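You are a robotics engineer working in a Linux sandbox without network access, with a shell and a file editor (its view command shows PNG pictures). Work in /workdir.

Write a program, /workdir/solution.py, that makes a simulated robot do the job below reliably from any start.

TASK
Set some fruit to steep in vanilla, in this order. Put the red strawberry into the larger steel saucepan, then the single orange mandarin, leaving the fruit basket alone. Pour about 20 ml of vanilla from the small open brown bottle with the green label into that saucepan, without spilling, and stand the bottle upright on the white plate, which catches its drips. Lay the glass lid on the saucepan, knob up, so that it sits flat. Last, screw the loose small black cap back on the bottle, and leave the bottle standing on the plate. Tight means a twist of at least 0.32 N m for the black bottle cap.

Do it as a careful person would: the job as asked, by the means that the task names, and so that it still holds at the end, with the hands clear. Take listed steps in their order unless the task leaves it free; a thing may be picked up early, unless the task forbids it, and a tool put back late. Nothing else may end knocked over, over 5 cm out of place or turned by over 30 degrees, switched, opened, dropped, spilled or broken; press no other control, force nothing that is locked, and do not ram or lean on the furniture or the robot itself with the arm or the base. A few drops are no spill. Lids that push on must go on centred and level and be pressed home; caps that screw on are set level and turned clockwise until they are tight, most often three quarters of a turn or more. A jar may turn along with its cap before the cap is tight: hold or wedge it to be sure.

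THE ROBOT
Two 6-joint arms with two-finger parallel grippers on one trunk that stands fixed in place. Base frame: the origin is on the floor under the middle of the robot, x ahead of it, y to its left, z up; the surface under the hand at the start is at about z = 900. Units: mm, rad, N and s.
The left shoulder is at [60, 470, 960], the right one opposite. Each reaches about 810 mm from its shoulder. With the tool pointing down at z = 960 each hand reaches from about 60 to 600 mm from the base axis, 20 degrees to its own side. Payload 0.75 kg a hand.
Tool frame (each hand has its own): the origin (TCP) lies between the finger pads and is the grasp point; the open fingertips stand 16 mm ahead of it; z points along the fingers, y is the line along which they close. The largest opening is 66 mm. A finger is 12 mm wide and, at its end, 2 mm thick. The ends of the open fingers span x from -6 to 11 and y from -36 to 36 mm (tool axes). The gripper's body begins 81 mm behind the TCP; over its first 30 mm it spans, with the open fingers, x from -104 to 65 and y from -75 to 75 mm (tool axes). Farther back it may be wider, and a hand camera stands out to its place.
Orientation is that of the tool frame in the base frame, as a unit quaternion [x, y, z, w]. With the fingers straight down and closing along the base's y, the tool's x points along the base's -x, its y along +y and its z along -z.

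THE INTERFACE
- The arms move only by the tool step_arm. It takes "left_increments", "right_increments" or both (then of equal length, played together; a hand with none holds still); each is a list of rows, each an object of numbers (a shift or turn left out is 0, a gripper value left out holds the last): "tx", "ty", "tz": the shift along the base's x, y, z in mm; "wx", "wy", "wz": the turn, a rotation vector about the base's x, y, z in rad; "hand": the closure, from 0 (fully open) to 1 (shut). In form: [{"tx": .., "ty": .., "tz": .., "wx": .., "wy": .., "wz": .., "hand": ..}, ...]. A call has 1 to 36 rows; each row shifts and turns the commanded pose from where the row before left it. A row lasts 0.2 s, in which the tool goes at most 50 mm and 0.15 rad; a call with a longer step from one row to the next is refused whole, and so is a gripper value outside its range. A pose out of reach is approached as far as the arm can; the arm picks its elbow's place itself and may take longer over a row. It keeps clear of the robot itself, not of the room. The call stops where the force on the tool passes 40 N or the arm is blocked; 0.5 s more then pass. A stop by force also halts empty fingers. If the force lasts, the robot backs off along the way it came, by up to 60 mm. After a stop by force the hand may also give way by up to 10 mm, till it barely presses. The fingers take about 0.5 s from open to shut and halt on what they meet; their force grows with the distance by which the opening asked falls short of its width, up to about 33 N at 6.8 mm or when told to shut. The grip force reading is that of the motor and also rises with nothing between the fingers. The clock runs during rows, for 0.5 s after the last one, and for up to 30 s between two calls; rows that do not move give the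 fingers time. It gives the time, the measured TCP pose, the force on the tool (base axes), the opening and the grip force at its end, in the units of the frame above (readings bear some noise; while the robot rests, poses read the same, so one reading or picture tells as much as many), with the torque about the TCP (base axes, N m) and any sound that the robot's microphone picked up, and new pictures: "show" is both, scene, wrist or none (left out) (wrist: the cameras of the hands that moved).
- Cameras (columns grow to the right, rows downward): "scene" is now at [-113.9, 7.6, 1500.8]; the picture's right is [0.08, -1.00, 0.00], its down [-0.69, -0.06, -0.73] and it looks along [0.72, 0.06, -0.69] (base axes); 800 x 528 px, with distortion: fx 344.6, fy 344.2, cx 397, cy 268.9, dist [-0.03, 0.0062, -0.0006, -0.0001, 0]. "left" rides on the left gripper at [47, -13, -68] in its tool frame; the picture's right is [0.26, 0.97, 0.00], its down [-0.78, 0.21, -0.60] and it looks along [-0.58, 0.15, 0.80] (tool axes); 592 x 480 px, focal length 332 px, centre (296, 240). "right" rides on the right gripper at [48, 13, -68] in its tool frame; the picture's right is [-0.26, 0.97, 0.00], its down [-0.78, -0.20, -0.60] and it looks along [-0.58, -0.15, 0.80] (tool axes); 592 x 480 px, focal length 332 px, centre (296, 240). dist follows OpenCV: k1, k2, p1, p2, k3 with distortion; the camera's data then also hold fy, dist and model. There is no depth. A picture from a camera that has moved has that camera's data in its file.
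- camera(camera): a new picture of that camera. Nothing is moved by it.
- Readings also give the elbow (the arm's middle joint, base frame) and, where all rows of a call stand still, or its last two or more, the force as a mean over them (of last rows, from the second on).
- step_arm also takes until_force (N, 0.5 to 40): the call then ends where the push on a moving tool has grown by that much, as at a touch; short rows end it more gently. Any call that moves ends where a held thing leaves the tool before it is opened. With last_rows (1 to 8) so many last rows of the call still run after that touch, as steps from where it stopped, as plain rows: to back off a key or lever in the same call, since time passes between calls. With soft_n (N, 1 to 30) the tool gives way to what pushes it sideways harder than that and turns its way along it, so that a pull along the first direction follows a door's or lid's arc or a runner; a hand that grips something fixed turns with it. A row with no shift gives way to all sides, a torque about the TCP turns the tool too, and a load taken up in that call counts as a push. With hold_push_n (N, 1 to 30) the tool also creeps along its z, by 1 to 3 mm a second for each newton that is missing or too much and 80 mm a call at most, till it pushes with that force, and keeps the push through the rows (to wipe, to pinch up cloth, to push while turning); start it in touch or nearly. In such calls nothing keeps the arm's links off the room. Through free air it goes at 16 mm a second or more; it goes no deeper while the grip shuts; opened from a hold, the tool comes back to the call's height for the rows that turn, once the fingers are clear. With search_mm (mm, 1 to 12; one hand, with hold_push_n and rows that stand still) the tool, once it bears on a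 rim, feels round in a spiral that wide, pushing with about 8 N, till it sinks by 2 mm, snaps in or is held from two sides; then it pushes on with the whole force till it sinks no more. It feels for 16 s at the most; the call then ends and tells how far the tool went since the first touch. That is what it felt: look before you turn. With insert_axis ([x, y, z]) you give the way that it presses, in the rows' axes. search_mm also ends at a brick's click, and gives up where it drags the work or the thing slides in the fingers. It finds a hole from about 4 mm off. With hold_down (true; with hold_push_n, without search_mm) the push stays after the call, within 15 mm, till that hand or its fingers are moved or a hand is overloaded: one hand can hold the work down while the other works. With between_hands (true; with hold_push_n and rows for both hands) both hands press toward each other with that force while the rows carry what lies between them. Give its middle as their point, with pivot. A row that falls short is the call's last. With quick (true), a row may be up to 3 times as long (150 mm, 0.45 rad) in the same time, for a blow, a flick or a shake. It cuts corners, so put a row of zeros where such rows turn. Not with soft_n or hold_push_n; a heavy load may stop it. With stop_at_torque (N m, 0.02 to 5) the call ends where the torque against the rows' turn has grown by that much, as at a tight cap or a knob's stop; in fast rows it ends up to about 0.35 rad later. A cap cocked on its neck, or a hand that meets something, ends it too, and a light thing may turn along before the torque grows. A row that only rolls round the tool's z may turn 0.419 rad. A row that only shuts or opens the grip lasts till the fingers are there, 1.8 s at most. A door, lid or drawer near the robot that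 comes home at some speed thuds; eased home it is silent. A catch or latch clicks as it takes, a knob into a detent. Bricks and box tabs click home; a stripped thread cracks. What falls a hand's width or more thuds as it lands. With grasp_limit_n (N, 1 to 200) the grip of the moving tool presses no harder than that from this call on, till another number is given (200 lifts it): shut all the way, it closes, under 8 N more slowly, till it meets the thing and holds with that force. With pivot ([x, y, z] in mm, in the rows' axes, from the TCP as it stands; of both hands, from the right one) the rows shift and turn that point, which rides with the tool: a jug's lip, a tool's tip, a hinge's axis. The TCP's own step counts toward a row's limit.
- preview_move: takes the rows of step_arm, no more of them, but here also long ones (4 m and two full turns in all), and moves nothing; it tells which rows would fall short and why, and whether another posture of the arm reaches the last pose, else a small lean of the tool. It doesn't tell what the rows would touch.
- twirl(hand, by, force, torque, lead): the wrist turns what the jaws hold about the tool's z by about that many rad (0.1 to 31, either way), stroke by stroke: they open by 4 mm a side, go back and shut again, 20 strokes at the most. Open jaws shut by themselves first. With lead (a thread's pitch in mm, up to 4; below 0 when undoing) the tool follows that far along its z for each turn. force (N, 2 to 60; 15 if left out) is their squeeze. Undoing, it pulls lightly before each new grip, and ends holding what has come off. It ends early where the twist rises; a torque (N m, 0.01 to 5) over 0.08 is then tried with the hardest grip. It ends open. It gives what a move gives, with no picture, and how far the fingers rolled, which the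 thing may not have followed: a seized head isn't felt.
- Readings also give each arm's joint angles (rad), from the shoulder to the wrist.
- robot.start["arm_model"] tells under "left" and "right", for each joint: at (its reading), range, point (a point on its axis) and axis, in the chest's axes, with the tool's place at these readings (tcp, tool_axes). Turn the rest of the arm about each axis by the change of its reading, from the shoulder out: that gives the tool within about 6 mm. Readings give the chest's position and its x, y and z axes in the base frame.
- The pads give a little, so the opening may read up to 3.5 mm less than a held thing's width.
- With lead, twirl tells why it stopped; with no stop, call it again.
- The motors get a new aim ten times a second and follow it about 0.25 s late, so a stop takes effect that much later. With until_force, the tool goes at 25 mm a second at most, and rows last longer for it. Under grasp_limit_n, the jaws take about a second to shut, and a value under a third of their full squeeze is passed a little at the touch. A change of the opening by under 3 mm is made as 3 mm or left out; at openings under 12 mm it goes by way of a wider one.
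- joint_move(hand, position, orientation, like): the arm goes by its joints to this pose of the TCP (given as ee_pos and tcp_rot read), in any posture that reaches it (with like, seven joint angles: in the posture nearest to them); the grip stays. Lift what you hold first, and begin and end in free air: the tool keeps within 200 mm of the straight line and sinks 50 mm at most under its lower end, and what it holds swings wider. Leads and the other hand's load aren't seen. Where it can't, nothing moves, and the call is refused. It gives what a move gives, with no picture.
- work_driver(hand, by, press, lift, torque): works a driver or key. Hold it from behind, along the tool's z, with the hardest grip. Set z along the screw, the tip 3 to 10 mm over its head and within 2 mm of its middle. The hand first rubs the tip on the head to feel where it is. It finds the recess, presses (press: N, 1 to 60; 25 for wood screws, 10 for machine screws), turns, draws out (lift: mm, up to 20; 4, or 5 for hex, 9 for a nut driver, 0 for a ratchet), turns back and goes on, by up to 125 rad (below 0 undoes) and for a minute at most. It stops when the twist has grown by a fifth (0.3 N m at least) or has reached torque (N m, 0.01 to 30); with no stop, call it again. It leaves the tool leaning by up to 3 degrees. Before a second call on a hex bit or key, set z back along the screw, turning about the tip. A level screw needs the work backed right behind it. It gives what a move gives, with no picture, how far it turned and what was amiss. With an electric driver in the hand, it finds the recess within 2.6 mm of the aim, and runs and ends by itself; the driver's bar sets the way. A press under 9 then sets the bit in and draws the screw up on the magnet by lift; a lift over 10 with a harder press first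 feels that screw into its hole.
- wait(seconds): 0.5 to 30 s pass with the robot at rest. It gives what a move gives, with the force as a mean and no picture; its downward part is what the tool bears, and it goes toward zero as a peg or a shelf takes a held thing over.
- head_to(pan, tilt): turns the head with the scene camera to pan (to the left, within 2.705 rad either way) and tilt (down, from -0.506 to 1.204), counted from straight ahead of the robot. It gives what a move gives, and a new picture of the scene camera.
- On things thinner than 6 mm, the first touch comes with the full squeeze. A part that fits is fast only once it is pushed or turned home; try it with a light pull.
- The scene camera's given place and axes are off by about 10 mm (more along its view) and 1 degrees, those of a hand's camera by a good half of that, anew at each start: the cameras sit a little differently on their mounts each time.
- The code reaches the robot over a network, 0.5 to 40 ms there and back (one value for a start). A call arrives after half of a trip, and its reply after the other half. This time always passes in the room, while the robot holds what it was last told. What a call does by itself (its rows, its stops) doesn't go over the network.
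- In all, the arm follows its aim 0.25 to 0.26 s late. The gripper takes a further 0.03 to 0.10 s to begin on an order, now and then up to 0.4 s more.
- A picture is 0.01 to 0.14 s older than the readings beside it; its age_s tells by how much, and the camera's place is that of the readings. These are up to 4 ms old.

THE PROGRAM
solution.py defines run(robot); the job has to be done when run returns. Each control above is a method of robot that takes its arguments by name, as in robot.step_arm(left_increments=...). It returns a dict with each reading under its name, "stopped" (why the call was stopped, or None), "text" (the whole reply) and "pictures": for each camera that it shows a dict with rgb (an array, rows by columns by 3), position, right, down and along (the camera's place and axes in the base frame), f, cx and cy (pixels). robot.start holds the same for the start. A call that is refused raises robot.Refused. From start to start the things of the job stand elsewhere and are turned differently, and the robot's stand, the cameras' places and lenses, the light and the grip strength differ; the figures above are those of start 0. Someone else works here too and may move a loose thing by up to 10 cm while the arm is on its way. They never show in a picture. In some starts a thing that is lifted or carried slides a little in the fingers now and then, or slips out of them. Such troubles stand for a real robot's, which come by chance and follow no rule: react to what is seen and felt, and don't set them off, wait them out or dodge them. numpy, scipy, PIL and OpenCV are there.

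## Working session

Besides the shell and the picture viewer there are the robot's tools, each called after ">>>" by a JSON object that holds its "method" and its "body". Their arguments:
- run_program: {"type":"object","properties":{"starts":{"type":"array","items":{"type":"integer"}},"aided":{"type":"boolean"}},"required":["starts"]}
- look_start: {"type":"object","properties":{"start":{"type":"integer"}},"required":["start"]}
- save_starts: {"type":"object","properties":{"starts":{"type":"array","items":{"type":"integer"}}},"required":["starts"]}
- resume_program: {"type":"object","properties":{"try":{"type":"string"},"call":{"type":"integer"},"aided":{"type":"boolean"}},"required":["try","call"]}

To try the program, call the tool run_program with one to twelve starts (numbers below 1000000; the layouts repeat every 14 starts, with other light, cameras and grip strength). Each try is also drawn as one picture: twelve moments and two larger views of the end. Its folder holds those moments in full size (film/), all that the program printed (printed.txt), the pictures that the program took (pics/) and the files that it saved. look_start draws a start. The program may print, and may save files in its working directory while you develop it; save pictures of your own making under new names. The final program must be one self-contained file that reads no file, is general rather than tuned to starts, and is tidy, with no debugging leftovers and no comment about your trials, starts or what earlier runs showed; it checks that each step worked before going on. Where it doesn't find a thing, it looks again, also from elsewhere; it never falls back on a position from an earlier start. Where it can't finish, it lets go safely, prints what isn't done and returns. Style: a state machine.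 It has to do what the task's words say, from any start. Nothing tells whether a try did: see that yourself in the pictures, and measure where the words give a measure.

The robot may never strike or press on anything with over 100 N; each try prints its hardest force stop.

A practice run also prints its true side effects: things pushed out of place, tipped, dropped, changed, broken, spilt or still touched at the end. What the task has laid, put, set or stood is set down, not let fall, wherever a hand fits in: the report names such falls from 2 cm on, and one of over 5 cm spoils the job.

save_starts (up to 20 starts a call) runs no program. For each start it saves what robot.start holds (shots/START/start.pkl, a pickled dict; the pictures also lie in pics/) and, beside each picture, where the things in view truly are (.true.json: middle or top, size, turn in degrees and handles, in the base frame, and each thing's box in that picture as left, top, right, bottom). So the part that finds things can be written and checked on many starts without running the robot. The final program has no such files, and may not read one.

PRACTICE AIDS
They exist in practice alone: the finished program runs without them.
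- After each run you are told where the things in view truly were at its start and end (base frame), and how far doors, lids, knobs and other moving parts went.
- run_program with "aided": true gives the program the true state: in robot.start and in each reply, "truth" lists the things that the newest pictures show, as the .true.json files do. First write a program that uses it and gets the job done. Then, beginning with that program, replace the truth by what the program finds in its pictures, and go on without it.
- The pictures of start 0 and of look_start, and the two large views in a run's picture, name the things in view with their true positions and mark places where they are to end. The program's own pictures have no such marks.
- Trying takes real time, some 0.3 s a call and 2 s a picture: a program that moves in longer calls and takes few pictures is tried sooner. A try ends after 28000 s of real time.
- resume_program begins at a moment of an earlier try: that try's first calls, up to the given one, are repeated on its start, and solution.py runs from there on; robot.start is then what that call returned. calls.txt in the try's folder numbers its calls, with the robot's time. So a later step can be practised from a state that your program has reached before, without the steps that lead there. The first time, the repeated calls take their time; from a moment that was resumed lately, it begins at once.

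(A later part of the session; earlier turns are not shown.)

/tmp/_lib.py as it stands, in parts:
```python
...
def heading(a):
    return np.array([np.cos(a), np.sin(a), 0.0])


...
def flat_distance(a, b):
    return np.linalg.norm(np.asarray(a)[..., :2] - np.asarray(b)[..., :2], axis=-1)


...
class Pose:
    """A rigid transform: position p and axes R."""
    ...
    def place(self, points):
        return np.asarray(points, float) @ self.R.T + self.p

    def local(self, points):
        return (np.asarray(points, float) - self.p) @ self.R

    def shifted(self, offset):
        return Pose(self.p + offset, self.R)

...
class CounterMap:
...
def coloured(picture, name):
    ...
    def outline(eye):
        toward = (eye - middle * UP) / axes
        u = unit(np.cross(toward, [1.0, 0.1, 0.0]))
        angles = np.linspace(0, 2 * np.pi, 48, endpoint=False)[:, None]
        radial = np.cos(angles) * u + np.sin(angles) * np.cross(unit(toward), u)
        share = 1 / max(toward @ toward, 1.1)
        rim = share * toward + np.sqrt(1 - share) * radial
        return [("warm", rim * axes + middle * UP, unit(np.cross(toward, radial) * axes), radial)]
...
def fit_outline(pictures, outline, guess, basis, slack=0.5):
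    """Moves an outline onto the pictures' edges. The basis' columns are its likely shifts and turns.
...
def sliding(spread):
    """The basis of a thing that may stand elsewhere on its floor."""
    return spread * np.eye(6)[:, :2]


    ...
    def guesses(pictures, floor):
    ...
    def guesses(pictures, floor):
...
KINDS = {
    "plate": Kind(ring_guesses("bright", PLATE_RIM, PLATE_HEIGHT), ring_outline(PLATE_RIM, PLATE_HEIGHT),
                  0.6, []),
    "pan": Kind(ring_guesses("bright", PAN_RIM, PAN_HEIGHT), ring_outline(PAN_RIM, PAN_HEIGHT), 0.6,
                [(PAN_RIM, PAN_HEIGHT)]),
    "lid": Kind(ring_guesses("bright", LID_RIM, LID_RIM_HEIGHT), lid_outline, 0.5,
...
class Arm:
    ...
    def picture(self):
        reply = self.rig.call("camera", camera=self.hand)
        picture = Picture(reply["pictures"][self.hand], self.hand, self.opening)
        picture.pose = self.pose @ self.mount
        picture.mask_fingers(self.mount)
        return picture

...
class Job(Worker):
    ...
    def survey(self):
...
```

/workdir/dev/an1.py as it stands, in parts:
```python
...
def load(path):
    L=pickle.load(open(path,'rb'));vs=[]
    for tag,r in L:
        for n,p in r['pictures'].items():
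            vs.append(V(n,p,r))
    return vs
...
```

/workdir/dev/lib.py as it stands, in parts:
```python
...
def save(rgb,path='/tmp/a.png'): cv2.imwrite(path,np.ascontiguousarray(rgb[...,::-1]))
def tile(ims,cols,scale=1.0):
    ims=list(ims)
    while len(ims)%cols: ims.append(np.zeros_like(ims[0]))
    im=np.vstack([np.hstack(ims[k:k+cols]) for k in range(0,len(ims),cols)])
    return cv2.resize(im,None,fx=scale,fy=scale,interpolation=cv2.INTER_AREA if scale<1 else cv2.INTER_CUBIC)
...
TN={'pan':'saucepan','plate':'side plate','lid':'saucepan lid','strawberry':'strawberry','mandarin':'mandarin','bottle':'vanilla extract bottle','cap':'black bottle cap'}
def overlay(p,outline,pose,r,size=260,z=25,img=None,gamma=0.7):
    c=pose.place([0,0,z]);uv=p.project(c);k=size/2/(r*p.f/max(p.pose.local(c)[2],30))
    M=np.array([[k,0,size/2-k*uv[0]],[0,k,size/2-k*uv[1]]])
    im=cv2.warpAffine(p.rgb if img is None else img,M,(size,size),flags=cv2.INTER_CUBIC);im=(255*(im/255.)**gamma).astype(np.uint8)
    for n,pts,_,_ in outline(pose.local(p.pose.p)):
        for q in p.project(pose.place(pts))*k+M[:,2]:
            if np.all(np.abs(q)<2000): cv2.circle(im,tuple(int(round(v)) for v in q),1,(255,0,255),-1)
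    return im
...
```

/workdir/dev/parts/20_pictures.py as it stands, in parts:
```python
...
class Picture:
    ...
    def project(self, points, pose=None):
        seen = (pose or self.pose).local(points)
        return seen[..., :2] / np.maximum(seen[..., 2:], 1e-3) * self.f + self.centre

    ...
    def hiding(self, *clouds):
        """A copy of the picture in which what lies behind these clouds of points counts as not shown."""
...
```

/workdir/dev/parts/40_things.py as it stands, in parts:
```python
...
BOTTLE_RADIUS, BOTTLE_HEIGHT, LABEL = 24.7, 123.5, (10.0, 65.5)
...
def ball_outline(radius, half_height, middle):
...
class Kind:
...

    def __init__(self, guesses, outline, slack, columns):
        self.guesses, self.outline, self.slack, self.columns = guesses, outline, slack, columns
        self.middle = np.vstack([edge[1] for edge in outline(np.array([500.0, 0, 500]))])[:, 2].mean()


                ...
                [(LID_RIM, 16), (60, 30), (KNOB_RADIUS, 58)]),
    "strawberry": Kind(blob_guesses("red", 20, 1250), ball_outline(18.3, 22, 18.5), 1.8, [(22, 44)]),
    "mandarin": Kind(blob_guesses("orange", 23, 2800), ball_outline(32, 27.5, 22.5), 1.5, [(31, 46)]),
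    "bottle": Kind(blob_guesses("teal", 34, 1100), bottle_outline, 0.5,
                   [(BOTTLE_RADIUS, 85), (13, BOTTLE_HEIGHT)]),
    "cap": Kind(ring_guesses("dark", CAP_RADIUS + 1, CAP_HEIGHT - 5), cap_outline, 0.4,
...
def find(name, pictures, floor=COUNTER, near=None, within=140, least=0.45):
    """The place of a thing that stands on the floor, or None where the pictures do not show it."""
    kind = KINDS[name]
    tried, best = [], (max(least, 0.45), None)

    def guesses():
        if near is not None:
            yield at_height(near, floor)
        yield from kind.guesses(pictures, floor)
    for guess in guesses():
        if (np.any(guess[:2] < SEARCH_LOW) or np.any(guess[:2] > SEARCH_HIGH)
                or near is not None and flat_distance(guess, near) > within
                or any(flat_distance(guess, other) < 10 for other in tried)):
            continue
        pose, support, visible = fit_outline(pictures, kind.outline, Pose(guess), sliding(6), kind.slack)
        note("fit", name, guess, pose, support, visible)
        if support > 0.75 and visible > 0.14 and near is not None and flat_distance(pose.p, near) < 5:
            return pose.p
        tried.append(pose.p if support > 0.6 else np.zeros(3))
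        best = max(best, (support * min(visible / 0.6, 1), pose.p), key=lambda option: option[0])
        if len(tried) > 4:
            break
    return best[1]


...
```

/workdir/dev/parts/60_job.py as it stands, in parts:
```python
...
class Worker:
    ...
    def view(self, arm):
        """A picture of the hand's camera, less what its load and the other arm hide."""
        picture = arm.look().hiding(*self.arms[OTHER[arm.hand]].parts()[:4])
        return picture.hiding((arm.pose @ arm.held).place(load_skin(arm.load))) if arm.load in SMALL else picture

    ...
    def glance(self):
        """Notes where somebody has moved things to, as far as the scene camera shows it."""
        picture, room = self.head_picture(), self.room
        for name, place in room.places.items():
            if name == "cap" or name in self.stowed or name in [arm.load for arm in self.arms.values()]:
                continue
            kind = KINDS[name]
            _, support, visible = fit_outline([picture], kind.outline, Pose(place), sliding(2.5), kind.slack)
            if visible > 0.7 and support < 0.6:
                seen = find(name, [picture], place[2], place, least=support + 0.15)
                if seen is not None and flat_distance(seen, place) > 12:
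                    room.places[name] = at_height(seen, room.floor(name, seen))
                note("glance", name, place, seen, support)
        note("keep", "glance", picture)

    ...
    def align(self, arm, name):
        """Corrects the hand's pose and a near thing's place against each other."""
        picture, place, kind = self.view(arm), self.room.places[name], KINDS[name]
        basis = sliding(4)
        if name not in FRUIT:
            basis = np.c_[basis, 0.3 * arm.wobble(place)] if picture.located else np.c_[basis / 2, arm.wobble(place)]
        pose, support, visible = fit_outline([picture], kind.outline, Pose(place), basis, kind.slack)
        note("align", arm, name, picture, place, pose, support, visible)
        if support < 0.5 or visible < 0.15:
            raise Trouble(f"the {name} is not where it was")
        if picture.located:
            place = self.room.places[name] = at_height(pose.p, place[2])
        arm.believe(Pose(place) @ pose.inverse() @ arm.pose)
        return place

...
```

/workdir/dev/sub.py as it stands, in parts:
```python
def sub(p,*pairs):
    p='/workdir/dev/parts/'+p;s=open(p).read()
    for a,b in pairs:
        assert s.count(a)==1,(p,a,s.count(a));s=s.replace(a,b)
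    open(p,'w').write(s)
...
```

```bash
cd /workdir/dev; cat parts/65_states.py devkit.py e10.py exp.sh
```

```text
# ----------------------------------------------------------------------------------------------
# The job as a state machine
# ----------------------------------------------------------------------------------------------

LOW_FALL = 48.0
ATTEMPTS = 5


class Job(Worker):
    """Each state does one step, checks it and names the next state."""

    def __init__(self, robot):
        super().__init__(robot)
        self.fruit = ["strawberry", "mandarin"]     # what has yet to go into the pan
        self.poured = 0.0
        self.side = 1                               # to which side the pouring hand is turned
        self.failures = {}

    def calibrate(self):
        turn = (0.35, 0.55, 0.2, 0.7, 0.45)[self.failures.get("calibrate", 0)]
        for hand, arm in self.arms.items():
            arm.swing(polar_pose(hand, turn * INWARD[hand], 380, 1220, 1.25))
            pictures = []
            for opening in (MAX_OPENING, 46, 26):
                arm.grip(opening)
                pictures.append(arm.picture())
                pictures[-1].clear[:] = True
            arm.grip(MAX_OPENING)
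            arm.mount = calibrate_mount(hand, pictures)
        return "survey"

    def survey(self):
        pictures = self.sweep(HANDS, Arm.picture, 1130 + 15 * self.failures.get("survey", 0))
        self.rig.map = CounterMap(pictures)
        pictures = [picture for picture in pictures if picture.located]
        self.rig.map.rescale(pictures, true_scale(pictures))
        note("survey", pictures)
        missing = [name for name in KINDS if self.sight(name, pictures) is None]
        if missing:
            self.room.places.clear()
            raise Trouble("not found: " + ", ".join(missing))
        self.align_head()
        return "take_fruit"

    # ---- the fruit

    def take_fruit(self):
        name, room = self.fruit[0], self.room
        if room.in_pan(self.seek(name)):
            return self.next_fruit()
        self.glance()
        falls = {}
        for hand in HANDS:
            descent = plan_descent(room, hand, name, GRIPS[name].hold(0).place(GRIPS[name].height * UP))
            if descent:
                falls[hand] = max(descent.fall, LOW_FALL)
        if not falls:
            raise Trouble("the pan is out of reach")
        hands = [hand for hand in falls if falls[hand] < min(falls.values()) + 4]
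        grasps = list(filter(None, (plan_grasp(room, hand, name) for hand in hands)))
        if not grasps:
            self.hand_over(name, hands[0])
            return "take_fruit"
        self.take(name, min(grasps, key=lambda grasp: grasp.cost))
        return "lower_fruit"

    def lower_fruit(self):
        name, room = self.fruit[0], self.room
        arm = self.holder(name)
        self.seek("pan", arm.hand)
        self.check_hold(arm)
        centre = arm.held.place(GRIPS[name].height * UP)
        descent = plan_descent(room, arm.hand, name, centre)
        if descent is None:
            raise Trouble("the pan is out of reach")
        self.travel(arm, descent.poses[0])
        pan = room.places["pan"]
        self.feel_hold(arm)
        seen = self.sight("pan", [self.view(arm)])
        if seen is not None and flat_distance(seen, pan) > 4:
            raise Trouble("the pan has moved")
        arm.settle(descent.poses[0], within=2)
        arm.move(arm.through(descent.poses[1:], 50))
        note("descended", arm, descent)
        arm.load = None
        arm.grip(min(arm.opening + 12, MAX_OPENING))
        arm.move(arm.through(descent.poses[-2::-1], 70))
        room.places[name] = at_height(descent.poses[-1].place(centre), pan[2] + PAN_FLOOR)
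        if not room.in_pan(self.seek(name, arm.hand)):
            raise Trouble(f"the {name} is not in the pan")
        return self.next_fruit()

    def next_fruit(self):
        self.stowed.add(self.fruit.pop(0))
        self.failures.clear()
        return "take_fruit" if self.fruit else "take_bottle"

    # ---- the vanilla

    def take_bottle(self):
        room, options = self.room, []
        self.seek("bottle")
        self.glance()
        held = GRIPS["bottle"].hold(GRIPS["bottle"].tilts[0])
        for hand in HANDS:
            for side in (-1, 1):
                pouring = plan_pouring(room, hand, held, side)
                if pouring is not None:
                    like = forearm_roll(hand, pouring.upright)
                    grasp = plan_grasp(room, hand, "bottle", like)
                    options.append((pouring.cost + (grasp.cost if grasp else 10), hand, side, like, grasp))
        note("pour options", [(round(o[0], 1), o[1], o[2], round(o[3], 1)) for o in options])
        if not options:
            raise Trouble("the pan is out of reach")
        _, hand, self.side, like, grasp = min(options, key=lambda option: option[0])
        if grasp is None:
            self.hand_over("bottle", hand, like)
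            return "take_bottle"
        self.take("bottle", grasp)
        return "stand_bottle" if self.poured else "pour"

    def stand_bottle(self):
        arm = self.holder("bottle")
        self.seek("plate", OTHER[arm.hand])
        self.sight("cap", [self.view(self.arms[OTHER[arm.hand]])])
        self.alone(arm.hand)
        self.glance()
        stance = plan_standing(self.room, arm.hand, arm.held, arm.joints[3])
        if stance is None:
            raise Trouble("there is no room for the bottle on the plate")
        self.put(arm, stance)
        if not self.room.on_plate(self.room.places["bottle"]):
            raise Trouble("the bottle does not stand on the plate")
        return "take_lid"

    # ---- the lid

    def take_lid(self):
        room, options = self.room, []
        self.seek("lid")
        self.glance()
        for hand in HANDS:
            for tilt in GRIPS["lid"].tilts:
                held = GRIPS["lid"].hold(tilt)
                laying = plan_stance(with_thing(room, "pan", None), hand, "lid", room.places["pan"] + LID_SEAT * UP, held)
                grasp = laying and plan_stance(room, hand, "lid", room.places["lid"], held,
                                               forearm_roll(hand, laying.down))
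                if grasp:
                    options.append((grasp.cost + laying.cost + 1.5 * tilt, grasp))
        if not options:
            raise Trouble("the lid is out of reach")
        self.take("lid", min(options, key=lambda option: option[0])[1])
        return "lay_lid"

    def lay_lid(self):
        arm, room = self.holder("lid"), self.room
        watcher = self.arms[OTHER[arm.hand]]
        self.glance()
        stance = plan_stance(with_thing(room, "pan", None), arm.hand, "lid", room.places["pan"] + LID_SEAT * UP,
                             arm.held, arm.joints[3])
        if stance is None:
            raise Trouble("the pan is out of reach")
        hand_points = hand_skin(arm.hand, MAX_OPENING)
        swept = np.vstack([pose.place(hand_points) for pose in (stance.down, stance.up, stance.back)])
        ring = stance.place + LID_RIM * radials(FULL_CIRCLE) + LID_RIM_HEIGHT * UP
        self.travel(watcher, plan_watch(watcher.hand, room.places["pan"], ring, swept, stance.down.place(hand_points)))
        planned, pan = room.places["pan"], self.sight("pan", [self.view(watcher)])
        if pan is None or flat_distance(pan, planned) > 15:
            self.seek("pan", watcher.hand)
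            return "lay_lid"
        stance = stance.at(pan + LID_SEAT * UP)
        self.travel(arm, stance.up)
        for _ in range(3):
            self.hover_lid(arm, watcher, stance)
            arm.line(stance.down.shifted(-2 * UP), 20)
            note("lowered", arm, stance)
            if self.lid_sits(self.watch_lid(watcher, arm.pose @ arm.held, arm.wobble(stance.place))):
                break
        self.let_go(arm)
        lid = self.watch_lid(watcher, Pose(stance.place), np.diag([4, 4, 2, 0.03, 0.03, 0]))
        room.places["lid"] = lid.p
        if not self.lid_sits(lid):
            raise Trouble("the lid does not sit flat")
        self.stowed |= {"lid", "pan"}
        return "take_cap"

    def watch_lid(self, watcher, guess, basis):
        picture = self.view(watcher)
        lid, support, visible = fit_outline([picture], lid_outline, guess, basis)
        note("lid", picture, lid, self.room.places["pan"], support, visible)
        if not picture.located or support < 0.45 or visible < 0.2:
            raise Trouble("the lid is not to be seen over the pan")
        return lid

    def hover_lid(self, arm, watcher, stance):
        """Brings the lid just over the rim, and centres it by what the other hand sees."""
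        near = leaned_out(arm.hand, stance.down.shifted(11 * UP))
        for _ in range(5):
            self.feel_hold(arm)
            lid = self.watch_lid(watcher, arm.pose @ arm.held, arm.wobble(stance.place))
            arm.believe(lid @ arm.held.inverse())
            if flat_distance(lid.p, stance.place) < 1.0 and 7 < lid.p[2] - stance.place[2] < 15:
                return
            arm.line(near, 30)
            arm.settle(near, within=0.7, along=UP, point=arm.held.p)

    def lid_sits(self, lid):
        pan = self.room.places["pan"]
        return flat_distance(lid.p, pan) < 3 and lid.p[2] < pan[2] + LID_SEAT + 2

    # ---- the cap

    def take_cap(self):
        room, options = self.room, []
        self.seek("cap")
        self.glance()
        for hand in HANDS:
            grasp = plan_grasp(room, hand, "cap")
            if grasp is not None:
                options.append((grasp.cost + 10 * capping_place(room, hand)[1], grasp))
        if not options:
            raise Trouble("the cap is out of reach")
        self.take("cap", min(options, key=lambda option: option[0])[1])
        return "hold_bottle"

    def hold_bottle(self):
        room, capper = self.room, self.holder("cap")
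        holder = self.arms[OTHER[capper.hand]]
        self.travel(capper, self.rest_pose(capper.hand))
        self.seek("bottle", holder.hand)
        stance = plan_grasp(with_thing(room, "cap", None), holder.hand, "bottle")
        if stance is None:
            raise Trouble("the bottle is out of reach")
        stance = self.take("bottle", stance, lift=False)
        bottle, lean = capping_place(room, capper.hand)
        note("capping place", bottle.p, lean)
        self.shift_bottle(holder, bottle @ Pose(R=rot_z(stance.yaw)))
        return "seat_cap"

    def shift_bottle(self, arm, bottle):
        """Moves the held bottle to another pose on the plate, barely lifting it."""
        goal = bottle @ arm.held.inverse()
        if np.linalg.norm(goal.p - arm.pose.p) > 4:
            arm.move(arm.through([arm.pose.shifted(5 * UP), goal.shifted(5 * UP)], 40))
            arm.settle(goal.shifted(4 * UP), within=2, along=UP)
            arm.line(goal.shifted(-UP), 15)
        self.room.places["bottle"] = at_height((arm.pose @ arm.held).p, bottle.p[2])

    def find_mouth(self, capper, bottle):
        """The pose of the bottle's mouth, from two looks of the capping hand past the cap."""
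        guess, pictures = bottle @ Pose(BOTTLE_HEIGHT * UP), []
        yaw = bearing(capper.hand, guess.p)
        for side in (-18, 18):
            over = Pose(guess.p + 38 * UP, tool_axes(yaw, 0))
            self.travel(capper, leaned_out(capper.hand, over.shifted(over.R @ [-14, side, 0])), 80)
            self.feel_hold(capper)
            pictures.append(capper.look().hiding((capper.pose @ capper.held).place(1.05 * load_skin("cap"))))
        pictures = [picture for picture in pictures if picture.located]
        mouth, support, visible = fit_outline(pictures, mouth_outline, guess, np.diag([4, 4, 1.5, 0, 0, 0])[:, :3], 0.3)
        note("mouth", pictures, guess, mouth, support, visible)
        if support < 0.4 or visible < 0.5:
            raise Trouble("the bottle's mouth is not to be seen")
        return mouth
import pickle, os, time, traceback
np.set_printoptions(precision=1,suppress=True,linewidth=200)
TN={'pan':'saucepan','plate':'side plate','lid':'saucepan lid','strawberry':'strawberry','mandarin':'mandarin','bottle':'vanilla extract bottle','cap':'black bottle cap'}
LOG=[];G={}
def log(*a): LOG.append('[%d %.0f] '%(G['spy'].n,G['spy'].last.get('time',0))+' '.join(str(x) for x in a))
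def say(*a): log(*a);print(LOG[-1])
class Spy:
    def __init__(s,robot): s.robot=robot;s.start=s.last=robot.start;s.Refused=robot.Refused;s.truth={};s.n=0;s.note(robot.start);s.notes=[];G['spy']=s;s.npic=0
    def note(s,r):
        for t in r.get('truth',[]) or []:
            o=s.truth.get(t['name'])
            if o and t['name'] in TN.values() and np.linalg.norm(np.array(o['centre'])-t['centre'])>3 and t['name'] not in [TN.get(a.load) for a in G['job'].arms.values()]: log('TRUTH moved',t['name'],o['centre'],t['centre'],t.get('tilt'),'tcp',[a.pose.p for a in G['job'].arms.values()])
            s.truth[t['name']]=t
    def __getattr__(s,name):
        def f(**k):
            t0=time.time();r=getattr(s.robot,name)(**k);s.notes.append((name,time.time()-t0,r.get('time')));s.n+=1
            if 'time' in r: s.last=r
            s.note(r)
            if r.get('stopped'): say('STOP',r['stopped'][:95],'spans',[round(span(h,a.pose)) for h,a in G['job'].arms.items()])
            for l in r['text'].split('\n'):
                if 'sound' in l or 'heard' in l: say(l)
            if name=='twirl' or 'search_mm' in k: log(name,' | '.join(l for l in r['text'].split('\n') if not l.startswith(('left_','right_','chest','head','time'))))
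            return r
        return f
KEEP=[]
def keep(tag,*x): KEEP.append((tag,)+x);return x[0]
def tr(name):
    t=G['spy'].truth.get(TN[name]);return t and (t['centre'],t.get('tilt'))
def err(a,b): e=a.step_to(b);return '%s %s'%(e[:3],np.degrees(e[3:]))
def note(tag,*a):
    if tag=='fit': log('    fit',a[0],a[1],a[2].p,'%.2f %.2f'%a[3:])
    elif tag=='sight':
        log('  sight',a[0],a[2],'truth',tr(a[0]),[getattr(p,'matches',0)*(1 if p.located else -1) for p in a[1]][:2])
        if len(a[1])==1: keep('sight',a[1][0],a[0],a[2],G['spy'].n)
    elif tag=='settled': log('  settled',a[0].hand,err(a[0].pose,a[1]),a[2])
    elif tag=='hold': log('  hold',a[0].load,'w%.1f'%a[0].opening,err(a[0].held,a[2]),'%.2f %.2f'%a[3:],a[1].located,tr(a[0].load));keep('hold',a[1],a[0].load,a[0].mount,a[2],G['spy'].n)
    elif tag=='took': log('  took',a[1],a[0].hand,'w%.1f'%a[0].opening,'tilt %.0f'%np.degrees(angle_between(a[2].down.R[:,2],-UP)),err(a[0].pose,a[2].down))
    elif tag=='lowered': log('  lowered',a[0].load,err(a[0].pose,a[1].down))
    elif tag=='descended': log('  descended fall %.0f'%a[1].fall,err(a[0].pose,a[1].poses[-1]))
    elif tag=='survey':
        for p in a[0]: keep('survey',p)
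    elif tag=='glance':
        log('  glance',a[0],a[1],a[2],'%.2f'%a[3])
    elif tag=='align': log('  align',a[1],a[2].located,err(Pose(a[3]),a[4]),'%.2f %.2f'%a[5:],tr(a[1]));keep('fit',a[2],a[1],a[4],G['spy'].n)
    elif tag=='lid': log('  lid seen',a[1].p-a[2],np.degrees(rotvec(rot(np.cross(UP,a[1].R[:,2])))),'%.2f %.2f'%a[3:],tr('lid'));keep('fit',a[0],'lid',a[1],G['spy'].n)
    elif tag=='mouth':
        log('  mouth',a[2].p,a[2].p-a[1].p,'%.2f %.2f'%a[3:],tr('bottle'))
        for p in a[0]: keep('fit',p,'mouth',a[2],G['spy'].n)
    elif tag=='keep': keep(*a,G['spy'].n)
    else: log(' ',tag,*a)
def pack(x):
    if isinstance(x,Picture): return {**x.__dict__,'grey':None,'tones':{},'pose':(x.pose.p,x.pose.R),'clear':np.packbits(x.clear)}
    return (x.p,x.R) if isinstance(x,Pose) else x
def dump():
    pickle.dump([tuple(pack(x) for x in k) for k in KEEP],open('keep.pkl','wb'))
    open('log.txt','w').write('\n'.join(LOG)+'\n')
def freeze(x):
    if isinstance(x,(Pose,Speckles,CounterMap,Room)): return ('@',type(x).__name__,freeze(x.__dict__))
    return {k:freeze(v) for k,v in x.items()} if isinstance(x,dict) else x
def thaw(x):
    if isinstance(x,tuple) and len(x)==3 and isinstance(x[0],str) and x[0]=='@':
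        c=globals()[x[1]];o=c.__new__(c);o.__dict__.update(thaw(x[2]));return o
    return {k:thaw(v) for k,v in x.items()} if isinstance(x,dict) else x
def save_state(job,state):
    if job.rig.map is None: return
    if not G.get('mapsaved'): G['mapsaved']=1;pickle.dump(freeze(job.rig.map),open('map.pkl','wb'))
    pickle.dump(freeze({'job':{k:v for k,v in job.__dict__.items() if k not in('rig','arms')},'readings':{k:v for k,v in job.rig.readings.items() if k not in('pictures','truth')},'arms':{h:{k:v for k,v in a.__dict__.items() if k!='rig'} for h,a in job.arms.items()}}),open('state_%d.pkl'%G['spy'].n,'wb'))
def load_state(job,run,n):
    d=thaw(pickle.load(open('/workdir/runs/%s/state_%d.pkl'%(run,n),'rb')));job.__dict__.update(d['job']);job.rig.map=thaw(pickle.load(open('/workdir/runs/%s/map.pkl'%run,'rb')))
    job.rig.readings={**d['readings'],**job.rig.readings};G['spy'].n=n
    for h,a in job.arms.items(): a.__dict__.update(d['arms'][h])
def states(job,state,until=(),jump={}):
    while state not in until and state!='done':
        log('STATE',state);save_state(job,state)
        try: state=getattr(job,state)()
        except Trouble as t:
            say('TROUBLE',state,t);state=job.fall_back(state) if hasattr(job,'fall_back') and not G.get('strict') else 'done'
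        state=jump.get(state,state)
    log('END',state);save_state(job,state)
def run(robot):
    spy=Spy(robot);G['job']=job=Job(spy)
    try: body(job,spy)
    except Exception: say(traceback.format_exc()[-900:])
    finally:
        dump();print('sim %.0f s, real %.0f s'%(spy.last.get('time',0),sum(n[1] for n in spy.notes)))
def body(job,spy):
    G['strict']=1
    states(job,'calibrate',until=['seat_cap'],jump={'take_fruit':'take_bottle','pour':'stand_bottle'})
    if not any(a.load=='cap' for a in job.arms.values()): return
    capper=job.holder('cap');holder=job.arms[OTHER[capper.hand]]
    job.mouth=job.find_mouth(capper,holder.pose@holder.held);save_state(job,'');say('saved')
#!/bin/bash
cd /workdir/dev; cat parts/[1-6]*.py devkit.py $1 > ../solution.py
```

```bash
cd /workdir/dev; cat lib.py t14.py t5.py v.py sub.py; ls /tmp/*.pkl; ls ../runs
```

```text
import glob,pickle,time,os
_src=''.join(open(f).read() for f in sorted(glob.glob('/workdir/dev/parts/*.py')))
open('/tmp/_lib.py','w').write(_src)
exec(compile(_src,'/tmp/_lib.py','exec'))
def note(*a): pass
np.set_printoptions(precision=2,suppress=True,linewidth=200)
def save(rgb,path='/tmp/a.png'): cv2.imwrite(path,np.ascontiguousarray(rgb[...,::-1]))
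def tile(ims,cols,scale=1.0):
    ims=list(ims)
    while len(ims)%cols: ims.append(np.zeros_like(ims[0]))
    im=np.vstack([np.hstack(ims[k:k+cols]) for k in range(0,len(ims),cols)])
    return cv2.resize(im,None,fx=scale,fy=scale,interpolation=cv2.INTER_AREA if scale<1 else cv2.INTER_CUBIC)
def loadkeep(path):
    out=[]
    for k in pickle.load(open(path,'rb')):
        row=[]
        for x in k:
            if isinstance(x,dict) and 'rgb' in x and 'pose' in x:
                p=Picture.__new__(Picture);p.__dict__.update(x);p.pose=Pose(*x['pose']);p.tones={};p.grey=cv2.cvtColor(p.rgb,cv2.COLOR_RGB2GRAY).astype(np.float32);p.clear=np.unpackbits(x['clear'])[:p.grey.size].reshape(p.grey.shape)>0;x=p
            elif isinstance(x,tuple) and len(x)==2 and getattr(x[1],'shape',0)==(3,3): x=Pose(*x)
            row.append(x)
        out.append(row)
    return out
TN={'pan':'saucepan','plate':'side plate','lid':'saucepan lid','strawberry':'strawberry','mandarin':'mandarin','bottle':'vanilla extract bottle','cap':'black bottle cap'}
def overlay(p,outline,pose,r,size=260,z=25,img=None,gamma=0.7):
    c=pose.place([0,0,z]);uv=p.project(c);k=size/2/(r*p.f/max(p.pose.local(c)[2],30))
    M=np.array([[k,0,size/2-k*uv[0]],[0,k,size/2-k*uv[1]]])
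    im=cv2.warpAffine(p.rgb if img is None else img,M,(size,size),flags=cv2.INTER_CUBIC);im=(255*(im/255.)**gamma).astype(np.uint8)
    for n,pts,_,_ in outline(pose.local(p.pose.p)):
        for q in p.project(pose.place(pts))*k+M[:,2]:
            if np.all(np.abs(q)<2000): cv2.circle(im,tuple(int(round(v)) for v in q),1,(255,0,255),-1)
    return im
def tonergb(p,n): return np.repeat(np.clip(tone(p,n)*100+60,0,255).astype(np.uint8)[...,None],3,2)
from lib import *
A=pickle.load(open('/tmp/survey.pkl','rb'))
for s,d in A.items():
    P=d['P']
    for p in P: p.tones={}
    T=d['truth'];a=np.linalg.norm(find('bottle',P)[:2]-find('lid',P)[:2]);b=flat_distance(T['vanilla extract bottle']['centre'],T['saucepan lid']['centre'])
    print(s,'%.4f %.4f'%(true_scale(P),b/a))
    for p in P: p.tones={}
K=loadkeep('/workdir/runs/014_start1/keep.pkl')
pl={'plate':(373.8,73,900),'pan':(632.5,136.4,900),'lid':(399,333,900),'strawberry':(340,-165,900),'mandarin':(580,298.6,900),'bottle':(409,-124,900)}
for k in [k for k in K if k[0]=='glance']:
    if k[-1]>70: pl['bottle']=(388.3,36.8,906)
    print(k[-1],[(n[:3],'%.2f %.2f'%fit_outline([k[1]],KINDS[n].outline,Pose(p),sliding(2.5),KINDS[n].slack)[1:],'%.2f'%fit_outline([k[1]],KINDS[n].outline,Pose(np.add(p,[40,-50,0])),sliding(2.5),KINDS[n].slack)[1]) for n,p in pl.items()])
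from lib import *
import lib,sys
A=pickle.load(open('/tmp/survey.pkl','rb'))
TN={'pan':'saucepan','plate':'side plate','lid':'saucepan lid','strawberry':'strawberry','mandarin':'mandarin','bottle':'vanilla extract bottle','cap':'black bottle cap'}
lib.DEBUG=len(sys.argv)>1
for s,d in A.items():
    if len(sys.argv)>1 and str(s) not in sys.argv[1:]: continue
    for p in d['P']: p.tones={}
    out=[];E={}
    t0=time.time()
    for n in TN:
        t=d['truth'][TN[n]];c=np.array(t['centre'])
        if n=='pan': c=c-83*heading(np.radians(t['yaw']))
        f=find(n,d['P'],906 if n=='cap' else 900)
        E[n]=(c,f)
    a=np.array([E[n][0][:2] for n in ('pan','plate','lid')])@[1,1j];b=np.array([E[n][1][:2] for n in ('pan','plate','lid')])@[1,1j];k=np.vdot(a-a.mean(),b-b.mean())/np.vdot(a-a.mean(),a-a.mean())
    print(s,'%.1fs'%(time.time()-t0),' '.join('%s %s'%(n[:5],None if f is None else np.round(f[:2]@[1,1j]-((c[:2]@[1,1j]-a.mean())*k+b.mean()),1)) for n,(c,f) in E.items()))
    for p in d['P']: p.tones={}
from lib import *
import sys
def draw(p,outline,pose,im=None,col=(255,0,255),gamma=0.6):
    if im is None: im=(255*(p.rgb/255.)**gamma).astype(np.uint8)
    for n,pts,_,_ in outline(pose.local(p.pose.p)):
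        for q in p.project(pose.place(pts)):
            if np.all(np.abs(q)<2000): cv2.circle(im,tuple(int(round(v)) for v in q),1,col,-1)
    return im
def show(k):
    p=k[1]
    if k[0]=='sight' and k[3] is not None: im=draw(p,KINDS[k[2]].outline,Pose(k[3]))
    elif k[0]=='fit': im=draw(p,mouth_outline if k[2]=='mouth' else KINDS[k[2]].outline,k[3])
    elif k[0]=='hold': p=copy.copy(p);p.pose=k[3];im=draw(p,KINDS[k[2]].outline,k[4])
    else: im=(255*(p.rgb/255.)**0.6).astype(np.uint8)
    im=cv2.resize(im,(592,480));cv2.putText(im,'%s %s'%(k[0],k[-1] if isinstance(k[-1],int) else ''),(5,20),0,0.7,(255,255,0),2);return im
if __name__=='__main__':
    ims=[]
    for a in sys.argv[3:]:
        run,ns=a.split(':');K=loadkeep(glob.glob('/workdir/runs/%s*/keep.pkl'%run)[0])
        for n in ns.split(','):
            ims+=[show(k) for k in K if (k[0]==n if n.isalpha() else isinstance(k[-1],int) and k[-1]==int(n))][:(9 if n.isalpha() else 1)]
    save(tile(ims,int(sys.argv[1]),float(sys.argv[2])))
def sub(p,*pairs):
    p='/workdir/dev/parts/'+p;s=open(p).read()
    for a,b in pairs:
        assert s.count(a)==1,(p,a,s.count(a));s=s.replace(a,b)
    open(p,'w').write(s)
def between(p,a,b,new):
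    p='/workdir/dev/parts/'+p;s=open(p).read();assert s.count(a)==1,(a,s.count(a));i=s.index(a);j=s.index(b,i+1) if b else len(s)
    open(p,'w').write(s[:i]+new+s[j:])
/tmp/survey.pkl
002_start0
003_start0
004_start0
005_start0
005_start1
005_start13
005_start2
005_start5
005_start6
005_start8
005_start9
006_start3
007_start3
008_start3
009_start3
010_start17
010_start3
010_start31
011_start20
011_start3
012_start0
012_start2
013_start0
013_start3
014_start0
014_start1
```

```bash
cd /workdir/dev; cat > t15.py <<'E'
from lib import *
A=pickle.load(open('/tmp/survey.pkl','rb'))
ims=[]
for s,d in A.items():
    P=d['P']
    for p in P: p.tones={}
    c=np.array(d['truth']['vanilla extract bottle']['centre']);c[2]=900
    g=KINDS['bottle'].guesses(P,900)
    g=[x for x in g if flat_distance(x,c)<40]
    pose,sup,vis=fit_outline(P,bottle_outline,Pose(g[0]),sliding(6),0.5)
    per=[(i,)+tuple(np.round(fit_outline([p],bottle_outline,pose,sliding(1.5),0.5)[1:],2)) for i,p in enumerate(P)]
    print(s,len(g),g[0]-c,pose.p-c,'%.2f %.2f'%(sup,vis),[(i,float(a),float(b)) for i,a,b in per if b>0.2])
    if s==13: ims=[overlay(P[i],bottle_outline,pose,85,300,60) for i,a,b in per if b>0.2]
    for p in P: p.tones={}
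save(tile(ims,3))
E
python t15.py
```

```text
0 6 [ 3.8  -8.55  0.  ] [-1.62 -1.29  0.  ] 0.65 4.66 [(1, 0.57, 1.0), (2, 0.68, 0.39), (3, 0.7, 0.57), (4, 0.57, 0.72), (8, 0.69, 0.88), (9, 0.74, 0.93)]
1 7 [ 2.19 -8.33  0.  ] [ 1.99 -3.23  0.  ] 0.57 4.75 [(1, 0.44, 0.28), (2, 0.45, 1.0), (3, 0.6, 0.94), (4, 0.48, 0.53), (8, 0.58, 1.0), (9, 0.71, 1.0)]
2 5 [ 8.4  -6.36  0.  ] [ 0.62 -1.53  0.  ] 0.62 6.27 [(1, 0.52, 1.0), (2, 0.48, 1.0), (3, 0.45, 0.86), (4, 0.64, 0.72), (8, 0.74, 0.91), (9, 0.75, 1.0), (10, 0.79, 0.77)]
5 6 [-0.18 -2.39  0.  ] [-2.    1.76  0.  ] 0.70 3.41 [(1, 0.64, 1.0), (4, 0.73, 0.69), (5, 0.53, 0.53), (8, 0.79, 0.59), (9, 0.83, 0.5)]
6 6 [2.27 5.17 0.  ] [-3.38  2.66  0.  ] 0.67 4.28 [(0, 0.68, 0.86), (1, 0.67, 1.0), (4, 0.74, 1.0), (5, 0.69, 0.57), (8, 0.61, 0.43), (9, 0.87, 0.23)]
8 6 [7.44 3.03 0.  ] [6.67 2.15 0.  ] 0.57 3.85 [(0, 0.38, 1.0), (1, 0.55, 0.91), (4, 0.63, 0.44), (5, 0.63, 0.94), (8, 0.73, 0.4)]
9 5 [10.37 -9.43  0.  ] [ 4.32 -1.57  0.  ] 0.65 3.88 [(1, 0.81, 1.0), (4, 0.77, 1.0), (5, 0.74, 0.54), (8, 0.54, 0.65), (9, 0.62, 0.48), (10, 0.66, 0.22)]
13 6 [10.4  -4.14  0.  ] [2.05 1.22 0.  ] 0.44 5.62 [(1, 0.38, 0.83), (2, 0.46, 1.0), (3, 0.6, 0.97), (4, 0.5, 0.85), (8, 0.4, 1.0), (9, 0.54, 0.92)]
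```

View /tmp/a.png

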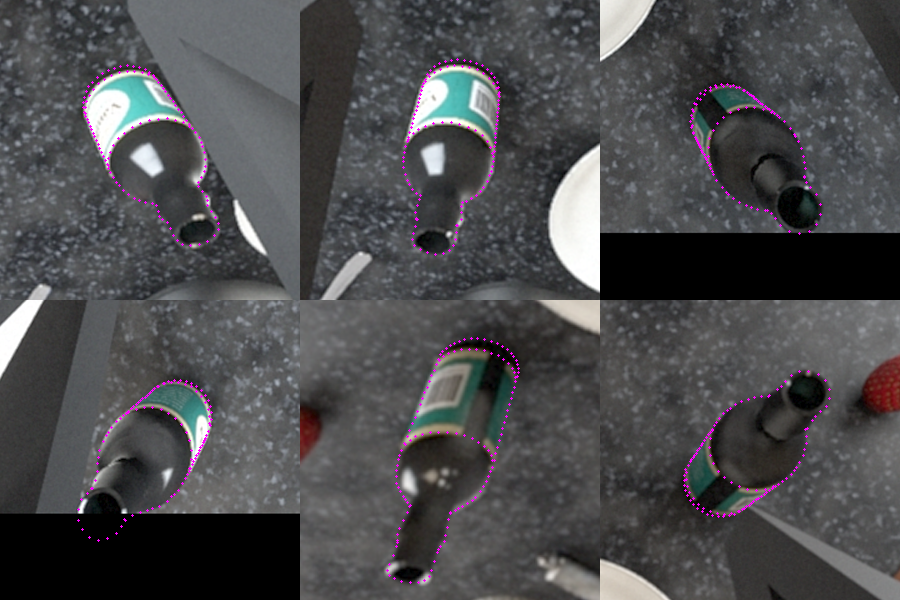

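```bash
cd /workdir/dev; cat > t16.py <<'E'
from lib import *
A=pickle.load(open('/tmp/survey.pkl','rb'))
rng=np.random.default_rng(0)
def share(p,outline,pose,col):
    pts=np.vstack([e[1] for e in outline(pose.local(p.pose.p))]);uv=p.project(pose.place(pts))
    m=np.zeros(p.grey.shape,np.uint8);cv2.fillConvexPoly(m,cv2.convexHull(np.clip(uv,-4000,4000).astype(np.int32)),1)
    m=(m>0)&p.clear
    return coloured(p,col)[m].mean() if m.any() else 0
for s,d in A.items():
    P=d['P']
    for p in P: p.tones={}
    out=[]
    for n,col in (('bottle','teal'),('strawberry','red'),('mandarin','orange')):
        k=KINDS[n];c=np.array(d['truth'][TN[n]]['centre']);c[2]=900
        pose,_,_=fit_outline(P,k.outline,Pose(c),sliding(6),k.slack)
        good=[];bad=[];sh=[]
        for p in P:
            _,a,b=fit_outline([p],k.outline,pose,sliding(6),k.slack)
            if b>0.5:
                good.append(a);sh.append(share(p,k.outline,pose,col))
                for _ in range(3):
                    _,a,b=fit_outline([p],k.outline,pose.shifted(70*heading(rng.uniform(0,7))),sliding(6),k.slack)
                    if b>0.4: bad.append(a)
        out.append('%s good %.2f-%.2f bad %.2f/%.2f share %.2f-%.2f'%(n[:3],min(good),max(good),np.median(bad),max(bad),min(sh),max(sh)))
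    print(s,' | '.join(out))
    for p in P: p.tones={}
E
python t16.py
```

```text
0 bot good 0.57-0.75 bad 0.28/0.32 share 0.10-0.19 | str good 0.83-0.98 bad 0.00/0.40 share 0.83-0.97 | man good 0.85-1.00 bad 0.00/0.36 share 0.95-1.00
1 bot good 0.46-0.70 bad 0.27/0.34 share 0.10-0.27 | str good 0.81-1.00 bad 0.00/0.33 share 0.79-0.98 | man good 0.73-1.00 bad 0.00/0.35 share 0.88-0.99
2 bot good 0.45-0.79 bad 0.27/0.43 share 0.04-0.21 | str good 0.81-1.00 bad 0.00/0.00 share 0.93-0.96 | man good 1.00-1.00 bad 0.00/0.10 share 0.98-1.00
5 bot good 0.53-0.77 bad 0.26/0.31 share 0.13-0.27 | str good 0.67-1.00 bad 0.00/0.38 share 0.90-0.96 | man good 0.91-1.00 bad 0.00/0.17 share 0.94-0.99
6 bot good 0.67-0.74 bad 0.31/0.36 share 0.13-0.17 | str good 0.75-1.00 bad 0.00/0.00 share 0.89-0.97 | man good 0.90-1.00 bad 0.00/0.10 share 0.71-0.98
8 bot good 0.37-0.63 bad 0.27/0.38 share 0.05-0.25 | str good 0.75-0.92 bad 0.00/0.15 share 0.78-0.96 | man good 0.56-1.00 bad 0.00/0.20 share 0.57-0.99
9 bot good 0.54-0.81 bad 0.33/0.40 share 0.03-0.28 | str good 0.94-1.00 bad 0.00/0.00 share 0.96-0.96 | man good 0.60-1.00 bad 0.00/0.10 share 0.90-0.98
13 bot good 0.37-0.59 bad 0.28/0.37 share 0.08-0.13 | str good 0.79-1.00 bad 0.00/0.00 share 0.88-0.93 | man good 0.62-1.00 bad 0.00/0.24 share 0.91-0.99
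```

```bash
cd /workdir/dev; cat > /tmp/ed.py <<'E'
from sub import *
sub('40_things.py',
('''    def __init__(self, guesses, outline, slack, columns):
        self.guesses, self.outline, self.slack, self.columns = guesses, outline, slack, columns
        self.middle = np.vstack([edge[1] for edge in outline(np.array([500.0, 0, 500]))])[:, 2].mean()
''','''    def __init__(self, guesses, outline, slack, columns, colour=None, share=0.0):
        self.guesses, self.outline, self.slack, self.columns = guesses, outline, slack, columns
        self.colour, self.share = colour, share
        self.middle = np.vstack([edge[1] for edge in outline(np.array([500.0, 0, 500]))])[:, 2].mean()

    def shows_colour(self, picture, pose):
        points = np.vstack([edge[1] for edge in self.outline(pose.local(picture.pose.p))])
        inside = picture.clear & ~picture.hiding(pose.place(points)).clear
        return inside.sum() > 30 and coloured(picture, self.colour)[inside].mean() > self.share

    def fit(self, pictures, guess, basis):
        """Like fit_outline; the colour of a thing that has one counts for it or against it."""
        pose, support, visible = fit_outline(pictures, self.outline, guess, basis, self.slack)
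        if self.colour:
            support += 0.15 if any(self.shows_colour(picture, pose) for picture in pictures) else -0.15
        return pose, support, visible
'''),
('ball_outline(18.3, 22, 18.5), 1.8, [(22, 44)]),','ball_outline(18.3, 22, 18.5), 1.8, [(22, 44)], "red", 0.4),'),
('ball_outline(32, 27.5, 22.5), 1.5, [(31, 46)]),','ball_outline(32, 27.5, 22.5), 1.5, [(31, 46)], "orange", 0.4),'),
('[(BOTTLE_RADIUS, 85), (13, BOTTLE_HEIGHT)]),','[(BOTTLE_RADIUS, 85), (13, BOTTLE_HEIGHT)], "teal", 0.02),'),
('fit_outline(pictures, kind.outline, Pose(guess), sliding(6), kind.slack)','kind.fit(pictures, Pose(guess), sliding(6))'),
)
sub('60_job.py',
('''            kind = KINDS[name]
            _, support, visible = fit_outline([picture], kind.outline, Pose(place), sliding(2.5), kind.slack)''',
'''            _, support, visible = KINDS[name].fit([picture], Pose(place), sliding(2.5))'''),
('picture, place, kind = self.view(arm), self.room.places[name], KINDS[name]','picture, place = self.view(arm), self.room.places[name]'),
('fit_outline([picture], kind.outline, Pose(place), basis, kind.slack)','KINDS[name].fit([picture], Pose(place), basis)'),
)
E
python /tmp/ed.py; sed -i 's/fit_outline(\[k\[1\]\],KINDS\[n\].outline,Pose(p),sliding(2.5),KINDS\[n\].slack)/KINDS[n].fit([k[1]],Pose(p),sliding(2.5))/; s/fit_outline(\[k\[1\]\],KINDS\[n\].outline,Pose(np.add(p,\[40,-50,0\])),sliding(2.5),KINDS\[n\].slack)/KINDS[n].fit([k[1]],Pose(np.add(p,[40,-50,0])),sliding(2.5))/' t14.py; python t14.py; python t5.py
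```

```text
0 0.9995 1.0000
1 0.9958 0.9970
2 0.9997 0.9993
5 1.0022 1.0020
6 1.0063 1.0077
8 0.9926 0.9945
9 0.9906 0.9942
0 2.1s pan (-0.1+0j) plate (0.1-0.1j) lid 0.1j straw (0.4-0.3j) manda (-0.4-0.4j) bottl (0.1-0j) cap (0.1-0.1j)
1 2.0s pan (-0.3-0.1j) plate (0.2-0.2j) lid 0.3j straw (0.5-0.2j) manda (-0.6+0.1j) bottl (0.1-0.3j) cap (-0.3-0.1j)
2 1.7s pan (-0.1+0j) plate -0.1j lid (0.1+0.1j) straw (-0.2-1j) manda (-0.5+0.2j) bottl (0.3+0.1j) cap (-0+0j)
5 2.0s pan (-0+0.1j) plate (-0.1-0.1j) lid (0.1+0j) straw (-0.5-1.3j) manda (-0.8-0.2j) bottl (0.2+0j) cap (-0-0.1j)
6 2.0s pan (0.1+0.3j) plate (-0.4-0.1j) lid (0.3-0.2j) straw (-0.1-0.2j) manda (-0.6-0.3j) bottl (0.5+0j) cap (-0.3-0.1j)
8 2.0s pan (-0.5-0j) plate (0.3-0.4j) lid (0.2+0.4j) straw (-1.4-0.4j) manda (-0.6-0.2j) bottl (-0.3+0.1j) cap (0.1+0.5j)
9 1.9s pan (-0.1+0.1j) plate -0.1j lid (0.1+0.1j) straw (-1.7-0.8j) manda (-0.3-0.7j) bottl (-0.6-0.7j) cap (-0.8-0.4j)
13 2.0s pan (-0.1-0.1j) plate (0.2-0j) lid (-0.1+0.1j) straw (-1-0.5j) manda (-0.5+0.1j) bottl None cap (-0.5+1.1j)Traceback (most recent call last):
  File "/tmp/ed.py", line 1, in <module>
    from sub import *
ModuleNotFoundError: No module named 'sub'
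Traceback (most recent call last):
  File "/workdir/dev/t14.py", line 6, in <module>
    T=d['truth'];a=np.linalg.norm(find('bottle',P)[:2]-find('lid',P)[:2]);b=flat_distance(T['vanilla extract bottle']['centre'],T['saucepan lid']['centre'])
                                  ~~~~~~~~~~~~~~~~^^^^
TypeError: 'NoneType' object is not subscriptable
```

```bash
cd /workdir/dev; PYTHONPATH=. python /tmp/ed.py; python t14.py | tail -8; python t5.py | tail -3
```

```text
8 0.9926 0.9945
9 0.9906 0.9942
13 0.9930 0.9982
47 [('pla', '0.48 1.00', '0.18'), ('pan', '0.82 1.00', '0.13'), ('lid', '0.74 1.00', '0.16'), ('str', '1.15 1.00', '-0.15'), ('man', '0.94 1.00', '-0.15'), ('bot', '0.52 1.00', '0.03')]
65 [('pla', '0.52 0.88', '0.12'), ('pan', '0.79 0.76', '0.12'), ('lid', '0.82 0.41', '0.15'), ('str', '1.15 1.00', '-0.15'), ('man', '1.15 0.60', '-0.15'), ('bot', '0.12 0.26', '0.03')]
75 [('pla', '0.49 1.00', '0.14'), ('pan', '0.82 1.00', '0.17'), ('lid', '0.74 1.00', '0.17'), ('str', '1.15 1.00', '-0.15'), ('man', '0.92 1.00', '-0.15'), ('bot', '0.64 1.00', '0.02')]
86 [('pla', '0.48 1.00', '0.17'), ('pan', '0.82 1.00', '0.12'), ('lid', '0.00 0.01', '0.21'), ('str', '1.15 1.00', '-0.15'), ('man', '0.88 1.00', '-0.15'), ('bot', '0.63 1.00', '0.01')]
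103 [('pla', '0.67 0.66', '0.20'), ('pan', '0.40 0.29', '0.33'), ('lid', '0.12 0.66', '0.11'), ('str', '1.15 1.00', '-0.15'), ('man', '-0.15 0.00', '-0.15'), ('bot', '0.64 1.00', '-0.02')]
8 1.9s pan (-0.5-0j) plate (0.3-0.4j) lid (0.2+0.4j) straw (-1.4-0.4j) manda (-0.6-0.2j) bottl (-0.3+0.1j) cap (0.1+0.5j)
9 1.9s pan (-0.1+0.1j) plate -0.1j lid (0.1+0.1j) straw (-1.7-0.8j) manda (-0.3-0.7j) bottl (-0.6-0.7j) cap (-0.8-0.4j)
13 2.1s pan (-0.1-0.1j) plate (0.2-0j) lid (-0.1+0.1j) straw (-1-0.5j) manda (-0.5+0.1j) bottl (-0.4+0.1j) cap (-0.5+1.1j)
```

```bash
cd /workdir/dev; sed -i 's/if visible > 0.7 and support < 0.6:/if visible > 0.7 and support < 0.42:/' parts/60_job.py; ./exp.sh e10.py
```

```text
(no output)
```

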